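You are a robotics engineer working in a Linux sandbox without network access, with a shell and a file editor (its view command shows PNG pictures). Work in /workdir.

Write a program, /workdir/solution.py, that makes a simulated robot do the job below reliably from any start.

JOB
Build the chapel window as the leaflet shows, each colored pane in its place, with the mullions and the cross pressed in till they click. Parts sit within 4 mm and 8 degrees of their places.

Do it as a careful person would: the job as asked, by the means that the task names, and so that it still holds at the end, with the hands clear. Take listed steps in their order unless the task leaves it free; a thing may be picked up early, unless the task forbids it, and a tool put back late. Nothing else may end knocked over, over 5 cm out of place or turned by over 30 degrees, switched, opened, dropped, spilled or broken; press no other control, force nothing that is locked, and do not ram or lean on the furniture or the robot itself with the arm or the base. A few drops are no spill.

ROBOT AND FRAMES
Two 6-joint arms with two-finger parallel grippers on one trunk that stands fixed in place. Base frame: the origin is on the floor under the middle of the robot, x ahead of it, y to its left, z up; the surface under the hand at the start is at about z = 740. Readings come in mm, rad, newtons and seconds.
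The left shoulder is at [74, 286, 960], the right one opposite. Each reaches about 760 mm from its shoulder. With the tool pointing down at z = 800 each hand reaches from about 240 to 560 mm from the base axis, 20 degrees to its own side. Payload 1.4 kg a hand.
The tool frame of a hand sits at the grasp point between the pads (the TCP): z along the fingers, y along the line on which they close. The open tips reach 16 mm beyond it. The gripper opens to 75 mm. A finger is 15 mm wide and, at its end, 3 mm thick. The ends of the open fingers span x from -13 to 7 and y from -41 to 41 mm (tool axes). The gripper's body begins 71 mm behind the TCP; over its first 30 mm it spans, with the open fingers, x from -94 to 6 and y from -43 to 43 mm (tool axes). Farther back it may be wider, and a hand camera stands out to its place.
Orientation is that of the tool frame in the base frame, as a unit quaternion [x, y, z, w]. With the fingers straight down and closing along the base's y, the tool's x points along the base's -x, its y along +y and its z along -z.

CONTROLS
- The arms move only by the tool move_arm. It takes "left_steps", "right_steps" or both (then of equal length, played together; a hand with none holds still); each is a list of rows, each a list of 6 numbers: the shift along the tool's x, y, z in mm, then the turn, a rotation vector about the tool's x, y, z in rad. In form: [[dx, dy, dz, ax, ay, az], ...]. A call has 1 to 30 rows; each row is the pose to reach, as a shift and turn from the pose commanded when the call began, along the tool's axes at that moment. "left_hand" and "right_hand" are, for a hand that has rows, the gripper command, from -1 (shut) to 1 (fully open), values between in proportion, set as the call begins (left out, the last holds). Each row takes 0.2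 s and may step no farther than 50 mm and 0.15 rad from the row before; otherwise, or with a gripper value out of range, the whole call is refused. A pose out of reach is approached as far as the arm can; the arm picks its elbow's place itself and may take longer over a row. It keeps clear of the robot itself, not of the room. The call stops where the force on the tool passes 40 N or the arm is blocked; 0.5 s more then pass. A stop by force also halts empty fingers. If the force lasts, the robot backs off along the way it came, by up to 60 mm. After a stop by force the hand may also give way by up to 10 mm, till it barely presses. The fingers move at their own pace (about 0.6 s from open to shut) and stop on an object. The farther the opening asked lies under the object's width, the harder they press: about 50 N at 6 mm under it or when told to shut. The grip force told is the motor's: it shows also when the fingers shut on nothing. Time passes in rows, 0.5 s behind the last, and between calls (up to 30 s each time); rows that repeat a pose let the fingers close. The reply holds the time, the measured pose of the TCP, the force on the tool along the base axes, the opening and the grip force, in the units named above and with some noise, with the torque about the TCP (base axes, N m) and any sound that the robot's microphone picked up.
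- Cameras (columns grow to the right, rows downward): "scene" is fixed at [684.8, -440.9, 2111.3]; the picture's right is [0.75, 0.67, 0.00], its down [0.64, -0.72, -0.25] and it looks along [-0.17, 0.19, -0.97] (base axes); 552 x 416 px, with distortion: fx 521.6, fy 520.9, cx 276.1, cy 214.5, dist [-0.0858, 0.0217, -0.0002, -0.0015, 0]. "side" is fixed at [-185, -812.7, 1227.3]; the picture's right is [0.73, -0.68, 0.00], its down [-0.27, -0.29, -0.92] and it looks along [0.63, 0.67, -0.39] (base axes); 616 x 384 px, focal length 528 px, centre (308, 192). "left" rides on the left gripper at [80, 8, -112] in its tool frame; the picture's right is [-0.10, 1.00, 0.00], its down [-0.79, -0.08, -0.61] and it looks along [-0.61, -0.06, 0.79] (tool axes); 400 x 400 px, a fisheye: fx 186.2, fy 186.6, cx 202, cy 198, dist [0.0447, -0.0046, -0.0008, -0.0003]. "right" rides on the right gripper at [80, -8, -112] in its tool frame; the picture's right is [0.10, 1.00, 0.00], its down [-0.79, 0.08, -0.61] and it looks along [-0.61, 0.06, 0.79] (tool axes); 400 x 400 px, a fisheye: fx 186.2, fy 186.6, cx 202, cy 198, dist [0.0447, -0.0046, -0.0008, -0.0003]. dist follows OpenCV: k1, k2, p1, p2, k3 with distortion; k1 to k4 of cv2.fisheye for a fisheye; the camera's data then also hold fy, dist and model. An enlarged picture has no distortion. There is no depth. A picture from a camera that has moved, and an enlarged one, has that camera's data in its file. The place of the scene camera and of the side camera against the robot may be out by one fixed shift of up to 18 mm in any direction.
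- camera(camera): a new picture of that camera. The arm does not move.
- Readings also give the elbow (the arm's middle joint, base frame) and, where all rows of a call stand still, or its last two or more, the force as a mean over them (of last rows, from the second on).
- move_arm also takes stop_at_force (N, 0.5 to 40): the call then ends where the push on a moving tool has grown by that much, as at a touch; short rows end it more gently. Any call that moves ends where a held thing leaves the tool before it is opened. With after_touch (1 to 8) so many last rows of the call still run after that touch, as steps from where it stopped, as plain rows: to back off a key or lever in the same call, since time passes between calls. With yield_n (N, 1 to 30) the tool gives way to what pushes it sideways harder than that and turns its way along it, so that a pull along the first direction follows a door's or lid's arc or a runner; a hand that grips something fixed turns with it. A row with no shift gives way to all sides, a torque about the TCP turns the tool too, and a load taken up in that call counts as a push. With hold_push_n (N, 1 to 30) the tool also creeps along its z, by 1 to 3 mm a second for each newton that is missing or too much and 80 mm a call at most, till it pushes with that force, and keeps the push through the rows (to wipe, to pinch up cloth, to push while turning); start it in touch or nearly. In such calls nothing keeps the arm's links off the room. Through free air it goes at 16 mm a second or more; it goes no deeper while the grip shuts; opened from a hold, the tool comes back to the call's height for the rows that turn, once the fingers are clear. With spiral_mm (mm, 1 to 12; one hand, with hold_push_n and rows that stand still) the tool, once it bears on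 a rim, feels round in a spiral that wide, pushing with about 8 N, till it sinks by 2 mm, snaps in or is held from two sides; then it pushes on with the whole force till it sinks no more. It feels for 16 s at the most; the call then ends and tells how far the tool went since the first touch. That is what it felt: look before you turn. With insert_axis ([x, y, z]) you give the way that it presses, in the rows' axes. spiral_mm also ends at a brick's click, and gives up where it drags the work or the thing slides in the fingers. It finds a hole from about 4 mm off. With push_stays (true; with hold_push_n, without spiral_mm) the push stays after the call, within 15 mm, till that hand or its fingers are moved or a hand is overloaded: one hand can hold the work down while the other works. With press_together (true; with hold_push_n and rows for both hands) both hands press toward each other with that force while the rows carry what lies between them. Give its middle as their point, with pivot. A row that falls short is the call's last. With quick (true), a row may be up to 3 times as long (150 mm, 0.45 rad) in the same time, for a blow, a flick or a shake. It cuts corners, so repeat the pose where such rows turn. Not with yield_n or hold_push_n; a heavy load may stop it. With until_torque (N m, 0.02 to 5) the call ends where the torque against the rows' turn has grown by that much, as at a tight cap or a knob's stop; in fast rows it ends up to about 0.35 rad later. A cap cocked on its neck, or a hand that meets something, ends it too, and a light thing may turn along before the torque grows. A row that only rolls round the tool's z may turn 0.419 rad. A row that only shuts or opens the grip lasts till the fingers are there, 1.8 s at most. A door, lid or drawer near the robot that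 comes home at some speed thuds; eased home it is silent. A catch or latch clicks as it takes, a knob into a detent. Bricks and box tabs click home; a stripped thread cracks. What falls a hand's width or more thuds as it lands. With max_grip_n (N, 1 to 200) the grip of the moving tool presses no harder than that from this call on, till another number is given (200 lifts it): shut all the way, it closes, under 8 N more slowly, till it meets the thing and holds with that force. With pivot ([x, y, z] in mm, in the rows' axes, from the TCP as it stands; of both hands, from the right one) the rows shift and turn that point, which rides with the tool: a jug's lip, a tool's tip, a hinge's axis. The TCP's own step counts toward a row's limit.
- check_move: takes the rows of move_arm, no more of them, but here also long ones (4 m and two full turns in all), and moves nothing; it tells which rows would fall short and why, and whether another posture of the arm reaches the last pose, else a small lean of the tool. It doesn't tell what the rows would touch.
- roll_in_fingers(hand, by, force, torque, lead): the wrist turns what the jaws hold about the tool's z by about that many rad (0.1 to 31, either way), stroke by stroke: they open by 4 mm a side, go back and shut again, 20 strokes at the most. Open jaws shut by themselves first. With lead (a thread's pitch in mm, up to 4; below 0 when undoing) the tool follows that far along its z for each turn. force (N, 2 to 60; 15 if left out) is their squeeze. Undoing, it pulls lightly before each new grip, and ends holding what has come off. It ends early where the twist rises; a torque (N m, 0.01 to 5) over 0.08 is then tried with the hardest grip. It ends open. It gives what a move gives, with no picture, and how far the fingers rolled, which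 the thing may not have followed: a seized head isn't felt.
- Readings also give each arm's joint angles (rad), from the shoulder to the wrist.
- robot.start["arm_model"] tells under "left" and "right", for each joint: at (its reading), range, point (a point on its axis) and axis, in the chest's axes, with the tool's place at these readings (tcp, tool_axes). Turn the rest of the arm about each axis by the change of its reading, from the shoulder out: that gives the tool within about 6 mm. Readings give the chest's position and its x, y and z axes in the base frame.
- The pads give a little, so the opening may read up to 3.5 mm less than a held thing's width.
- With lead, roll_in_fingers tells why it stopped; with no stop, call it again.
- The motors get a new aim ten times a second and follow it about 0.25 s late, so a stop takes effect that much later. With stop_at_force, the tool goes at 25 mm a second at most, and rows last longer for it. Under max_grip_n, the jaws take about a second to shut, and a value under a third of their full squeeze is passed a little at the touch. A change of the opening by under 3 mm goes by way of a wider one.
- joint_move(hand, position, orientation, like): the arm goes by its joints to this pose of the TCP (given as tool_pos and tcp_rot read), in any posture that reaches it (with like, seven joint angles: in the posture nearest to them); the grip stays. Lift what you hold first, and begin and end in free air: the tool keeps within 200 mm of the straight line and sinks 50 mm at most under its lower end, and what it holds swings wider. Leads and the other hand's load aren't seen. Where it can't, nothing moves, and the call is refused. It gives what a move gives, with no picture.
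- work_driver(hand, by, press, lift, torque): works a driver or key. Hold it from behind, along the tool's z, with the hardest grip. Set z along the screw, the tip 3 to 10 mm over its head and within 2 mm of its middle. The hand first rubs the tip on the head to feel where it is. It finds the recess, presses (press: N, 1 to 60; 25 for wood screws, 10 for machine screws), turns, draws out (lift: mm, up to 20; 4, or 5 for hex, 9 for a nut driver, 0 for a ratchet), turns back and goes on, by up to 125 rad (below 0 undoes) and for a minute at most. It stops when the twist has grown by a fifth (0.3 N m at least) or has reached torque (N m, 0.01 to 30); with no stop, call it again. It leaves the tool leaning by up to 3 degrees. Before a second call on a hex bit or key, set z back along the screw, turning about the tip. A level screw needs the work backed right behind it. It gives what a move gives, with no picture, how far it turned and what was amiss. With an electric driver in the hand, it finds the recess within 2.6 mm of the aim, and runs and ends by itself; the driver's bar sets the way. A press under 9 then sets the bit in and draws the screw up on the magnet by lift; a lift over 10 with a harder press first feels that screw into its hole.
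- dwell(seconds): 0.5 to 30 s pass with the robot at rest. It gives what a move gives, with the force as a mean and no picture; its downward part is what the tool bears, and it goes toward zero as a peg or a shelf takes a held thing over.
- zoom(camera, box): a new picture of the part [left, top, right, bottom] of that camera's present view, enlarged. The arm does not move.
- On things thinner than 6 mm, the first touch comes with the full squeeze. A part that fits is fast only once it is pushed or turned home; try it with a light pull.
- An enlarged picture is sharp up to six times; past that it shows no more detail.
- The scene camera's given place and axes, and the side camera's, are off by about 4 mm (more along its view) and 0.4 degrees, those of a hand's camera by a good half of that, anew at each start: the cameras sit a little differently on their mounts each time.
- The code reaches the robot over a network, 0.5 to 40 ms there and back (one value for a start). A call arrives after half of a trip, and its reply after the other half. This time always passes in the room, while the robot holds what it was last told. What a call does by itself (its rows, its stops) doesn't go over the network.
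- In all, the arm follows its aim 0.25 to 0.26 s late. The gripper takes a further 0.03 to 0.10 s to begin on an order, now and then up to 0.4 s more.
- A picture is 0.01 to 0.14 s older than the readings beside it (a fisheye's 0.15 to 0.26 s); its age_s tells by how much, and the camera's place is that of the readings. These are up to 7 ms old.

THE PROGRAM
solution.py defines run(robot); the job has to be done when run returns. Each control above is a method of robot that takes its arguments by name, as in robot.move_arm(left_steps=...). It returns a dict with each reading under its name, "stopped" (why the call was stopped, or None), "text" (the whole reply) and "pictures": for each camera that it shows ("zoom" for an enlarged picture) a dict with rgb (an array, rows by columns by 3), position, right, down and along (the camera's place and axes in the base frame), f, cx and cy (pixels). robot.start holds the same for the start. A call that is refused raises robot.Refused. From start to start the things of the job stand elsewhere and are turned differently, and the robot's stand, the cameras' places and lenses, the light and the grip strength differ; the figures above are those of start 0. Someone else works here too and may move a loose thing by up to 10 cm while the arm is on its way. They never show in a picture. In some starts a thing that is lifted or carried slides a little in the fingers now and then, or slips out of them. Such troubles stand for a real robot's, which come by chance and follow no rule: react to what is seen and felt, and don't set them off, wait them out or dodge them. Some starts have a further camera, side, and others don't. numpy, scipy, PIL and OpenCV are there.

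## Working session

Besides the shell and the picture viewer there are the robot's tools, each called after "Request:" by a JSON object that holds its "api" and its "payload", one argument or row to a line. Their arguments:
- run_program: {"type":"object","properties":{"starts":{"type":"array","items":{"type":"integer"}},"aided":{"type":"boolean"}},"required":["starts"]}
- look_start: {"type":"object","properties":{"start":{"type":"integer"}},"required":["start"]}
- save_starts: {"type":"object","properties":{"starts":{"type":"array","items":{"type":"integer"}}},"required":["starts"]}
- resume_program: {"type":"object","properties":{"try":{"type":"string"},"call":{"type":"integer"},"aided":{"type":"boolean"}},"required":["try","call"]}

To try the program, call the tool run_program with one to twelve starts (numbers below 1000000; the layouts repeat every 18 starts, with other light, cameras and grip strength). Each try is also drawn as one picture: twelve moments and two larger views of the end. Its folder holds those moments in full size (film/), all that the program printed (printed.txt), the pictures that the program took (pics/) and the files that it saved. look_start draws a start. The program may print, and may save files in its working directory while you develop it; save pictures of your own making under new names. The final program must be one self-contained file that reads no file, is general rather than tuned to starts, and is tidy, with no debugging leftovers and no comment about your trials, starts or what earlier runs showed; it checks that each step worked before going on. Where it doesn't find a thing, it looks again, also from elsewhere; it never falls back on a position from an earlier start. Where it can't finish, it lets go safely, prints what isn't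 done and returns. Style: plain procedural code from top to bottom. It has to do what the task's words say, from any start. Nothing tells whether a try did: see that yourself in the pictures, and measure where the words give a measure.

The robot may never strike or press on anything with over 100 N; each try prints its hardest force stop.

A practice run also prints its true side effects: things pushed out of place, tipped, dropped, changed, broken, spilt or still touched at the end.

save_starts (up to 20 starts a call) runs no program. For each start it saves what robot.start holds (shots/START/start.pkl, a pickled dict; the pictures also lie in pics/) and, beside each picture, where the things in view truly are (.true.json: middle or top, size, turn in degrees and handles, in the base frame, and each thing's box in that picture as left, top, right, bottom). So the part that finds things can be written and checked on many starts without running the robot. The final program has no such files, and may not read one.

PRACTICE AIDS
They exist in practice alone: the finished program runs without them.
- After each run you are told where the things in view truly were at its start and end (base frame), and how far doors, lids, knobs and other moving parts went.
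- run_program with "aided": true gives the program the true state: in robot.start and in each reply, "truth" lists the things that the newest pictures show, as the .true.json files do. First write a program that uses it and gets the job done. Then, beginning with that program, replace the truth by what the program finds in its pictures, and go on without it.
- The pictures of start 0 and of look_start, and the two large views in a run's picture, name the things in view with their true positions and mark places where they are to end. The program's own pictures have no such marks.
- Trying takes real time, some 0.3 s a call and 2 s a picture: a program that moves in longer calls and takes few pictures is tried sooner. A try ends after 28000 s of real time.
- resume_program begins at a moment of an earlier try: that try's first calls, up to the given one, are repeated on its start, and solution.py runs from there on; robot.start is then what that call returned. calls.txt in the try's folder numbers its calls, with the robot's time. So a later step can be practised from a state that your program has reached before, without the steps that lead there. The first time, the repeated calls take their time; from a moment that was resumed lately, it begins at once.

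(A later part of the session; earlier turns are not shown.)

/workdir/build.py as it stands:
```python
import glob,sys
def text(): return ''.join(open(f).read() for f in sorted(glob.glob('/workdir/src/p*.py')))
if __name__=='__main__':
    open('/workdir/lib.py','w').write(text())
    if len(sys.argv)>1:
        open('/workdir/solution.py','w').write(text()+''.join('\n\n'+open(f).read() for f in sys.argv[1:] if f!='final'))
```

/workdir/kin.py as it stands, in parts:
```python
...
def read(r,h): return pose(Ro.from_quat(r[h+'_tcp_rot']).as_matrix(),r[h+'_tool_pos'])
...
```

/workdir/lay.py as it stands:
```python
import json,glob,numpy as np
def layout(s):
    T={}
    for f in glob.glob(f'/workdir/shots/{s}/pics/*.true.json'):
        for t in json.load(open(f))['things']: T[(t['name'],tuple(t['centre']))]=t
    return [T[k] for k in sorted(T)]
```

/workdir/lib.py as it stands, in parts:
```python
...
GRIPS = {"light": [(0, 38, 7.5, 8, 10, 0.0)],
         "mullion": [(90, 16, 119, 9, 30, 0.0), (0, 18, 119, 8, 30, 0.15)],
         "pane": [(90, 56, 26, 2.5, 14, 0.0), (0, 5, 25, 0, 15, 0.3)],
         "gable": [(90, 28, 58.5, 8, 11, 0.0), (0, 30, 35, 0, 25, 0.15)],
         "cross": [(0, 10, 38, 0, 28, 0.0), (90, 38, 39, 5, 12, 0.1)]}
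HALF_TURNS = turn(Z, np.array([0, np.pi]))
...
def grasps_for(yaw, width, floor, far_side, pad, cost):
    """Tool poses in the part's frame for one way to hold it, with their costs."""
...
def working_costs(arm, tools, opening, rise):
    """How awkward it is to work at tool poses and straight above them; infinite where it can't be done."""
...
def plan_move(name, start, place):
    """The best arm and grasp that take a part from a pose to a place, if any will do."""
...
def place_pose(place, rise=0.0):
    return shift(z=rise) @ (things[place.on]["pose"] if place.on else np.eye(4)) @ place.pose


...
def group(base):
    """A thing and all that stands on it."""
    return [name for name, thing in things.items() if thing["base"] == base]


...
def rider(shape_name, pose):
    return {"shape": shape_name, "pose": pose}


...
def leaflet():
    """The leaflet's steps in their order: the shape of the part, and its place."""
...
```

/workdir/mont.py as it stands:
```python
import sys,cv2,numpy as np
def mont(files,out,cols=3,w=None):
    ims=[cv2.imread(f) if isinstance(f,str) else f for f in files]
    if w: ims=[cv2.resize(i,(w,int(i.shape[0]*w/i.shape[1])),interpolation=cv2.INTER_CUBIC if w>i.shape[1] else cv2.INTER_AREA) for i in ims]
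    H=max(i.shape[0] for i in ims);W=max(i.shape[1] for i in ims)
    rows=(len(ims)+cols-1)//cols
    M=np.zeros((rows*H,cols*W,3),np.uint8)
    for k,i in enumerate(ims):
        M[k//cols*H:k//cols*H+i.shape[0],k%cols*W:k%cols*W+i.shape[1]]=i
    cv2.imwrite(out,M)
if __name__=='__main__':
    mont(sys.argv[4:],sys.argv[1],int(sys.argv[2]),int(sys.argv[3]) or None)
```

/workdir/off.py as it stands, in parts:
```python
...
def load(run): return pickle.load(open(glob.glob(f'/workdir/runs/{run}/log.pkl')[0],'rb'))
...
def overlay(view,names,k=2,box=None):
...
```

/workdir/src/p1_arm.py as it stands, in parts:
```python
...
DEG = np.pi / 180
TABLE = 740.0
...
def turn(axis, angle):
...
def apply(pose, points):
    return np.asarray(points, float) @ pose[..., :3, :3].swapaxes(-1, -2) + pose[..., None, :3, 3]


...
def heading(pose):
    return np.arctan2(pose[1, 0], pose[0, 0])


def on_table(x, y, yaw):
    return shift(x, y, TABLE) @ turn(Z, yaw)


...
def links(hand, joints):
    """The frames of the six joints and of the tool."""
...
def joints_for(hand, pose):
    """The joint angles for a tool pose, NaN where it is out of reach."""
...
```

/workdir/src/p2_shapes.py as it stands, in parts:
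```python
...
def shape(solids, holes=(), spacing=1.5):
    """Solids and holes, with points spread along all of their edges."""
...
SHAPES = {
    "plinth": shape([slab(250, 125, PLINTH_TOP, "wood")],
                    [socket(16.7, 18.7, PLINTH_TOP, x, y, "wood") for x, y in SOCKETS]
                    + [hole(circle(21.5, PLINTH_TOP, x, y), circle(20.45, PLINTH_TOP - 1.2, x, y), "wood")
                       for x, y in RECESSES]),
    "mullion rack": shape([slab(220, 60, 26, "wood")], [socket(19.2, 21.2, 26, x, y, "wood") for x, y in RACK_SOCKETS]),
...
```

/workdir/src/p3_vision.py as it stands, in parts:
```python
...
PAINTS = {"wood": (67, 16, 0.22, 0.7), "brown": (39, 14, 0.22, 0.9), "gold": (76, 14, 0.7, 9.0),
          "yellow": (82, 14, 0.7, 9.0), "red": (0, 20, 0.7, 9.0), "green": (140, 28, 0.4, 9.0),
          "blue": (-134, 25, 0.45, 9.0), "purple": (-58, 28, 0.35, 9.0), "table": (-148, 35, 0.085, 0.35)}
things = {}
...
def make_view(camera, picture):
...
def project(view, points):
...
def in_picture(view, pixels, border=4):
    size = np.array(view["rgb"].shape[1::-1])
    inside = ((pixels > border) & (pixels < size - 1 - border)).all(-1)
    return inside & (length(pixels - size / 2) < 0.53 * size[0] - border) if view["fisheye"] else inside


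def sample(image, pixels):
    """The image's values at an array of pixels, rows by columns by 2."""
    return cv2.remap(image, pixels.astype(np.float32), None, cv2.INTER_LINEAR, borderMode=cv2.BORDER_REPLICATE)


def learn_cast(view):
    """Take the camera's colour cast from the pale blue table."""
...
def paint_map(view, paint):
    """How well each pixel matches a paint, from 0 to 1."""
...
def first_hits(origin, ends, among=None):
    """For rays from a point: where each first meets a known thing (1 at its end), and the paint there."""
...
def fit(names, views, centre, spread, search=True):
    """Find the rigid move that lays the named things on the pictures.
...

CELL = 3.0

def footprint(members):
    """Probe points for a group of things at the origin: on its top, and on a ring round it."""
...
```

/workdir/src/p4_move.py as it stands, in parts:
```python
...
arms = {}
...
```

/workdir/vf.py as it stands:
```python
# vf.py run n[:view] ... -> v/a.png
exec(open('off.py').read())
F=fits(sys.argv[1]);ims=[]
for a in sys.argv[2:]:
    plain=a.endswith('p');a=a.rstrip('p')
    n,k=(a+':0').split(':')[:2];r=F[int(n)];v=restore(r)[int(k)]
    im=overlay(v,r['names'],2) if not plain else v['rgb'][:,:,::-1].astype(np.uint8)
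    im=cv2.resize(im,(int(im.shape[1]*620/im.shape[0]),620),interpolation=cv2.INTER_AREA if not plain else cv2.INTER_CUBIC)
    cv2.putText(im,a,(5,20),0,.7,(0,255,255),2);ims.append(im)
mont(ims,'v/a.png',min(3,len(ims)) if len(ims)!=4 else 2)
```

View /workdir/runs/019_start7/film.png

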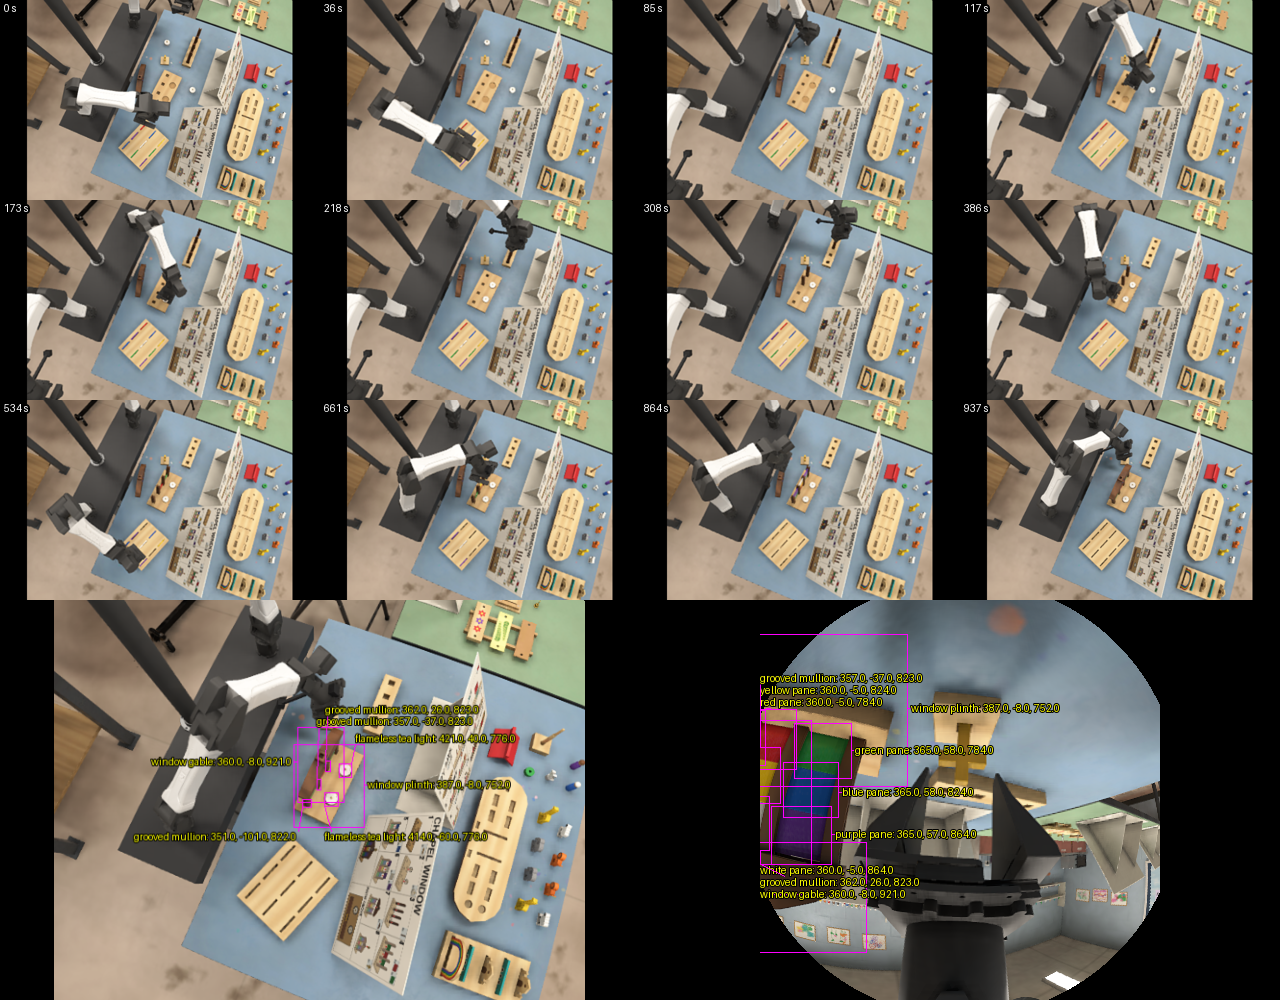

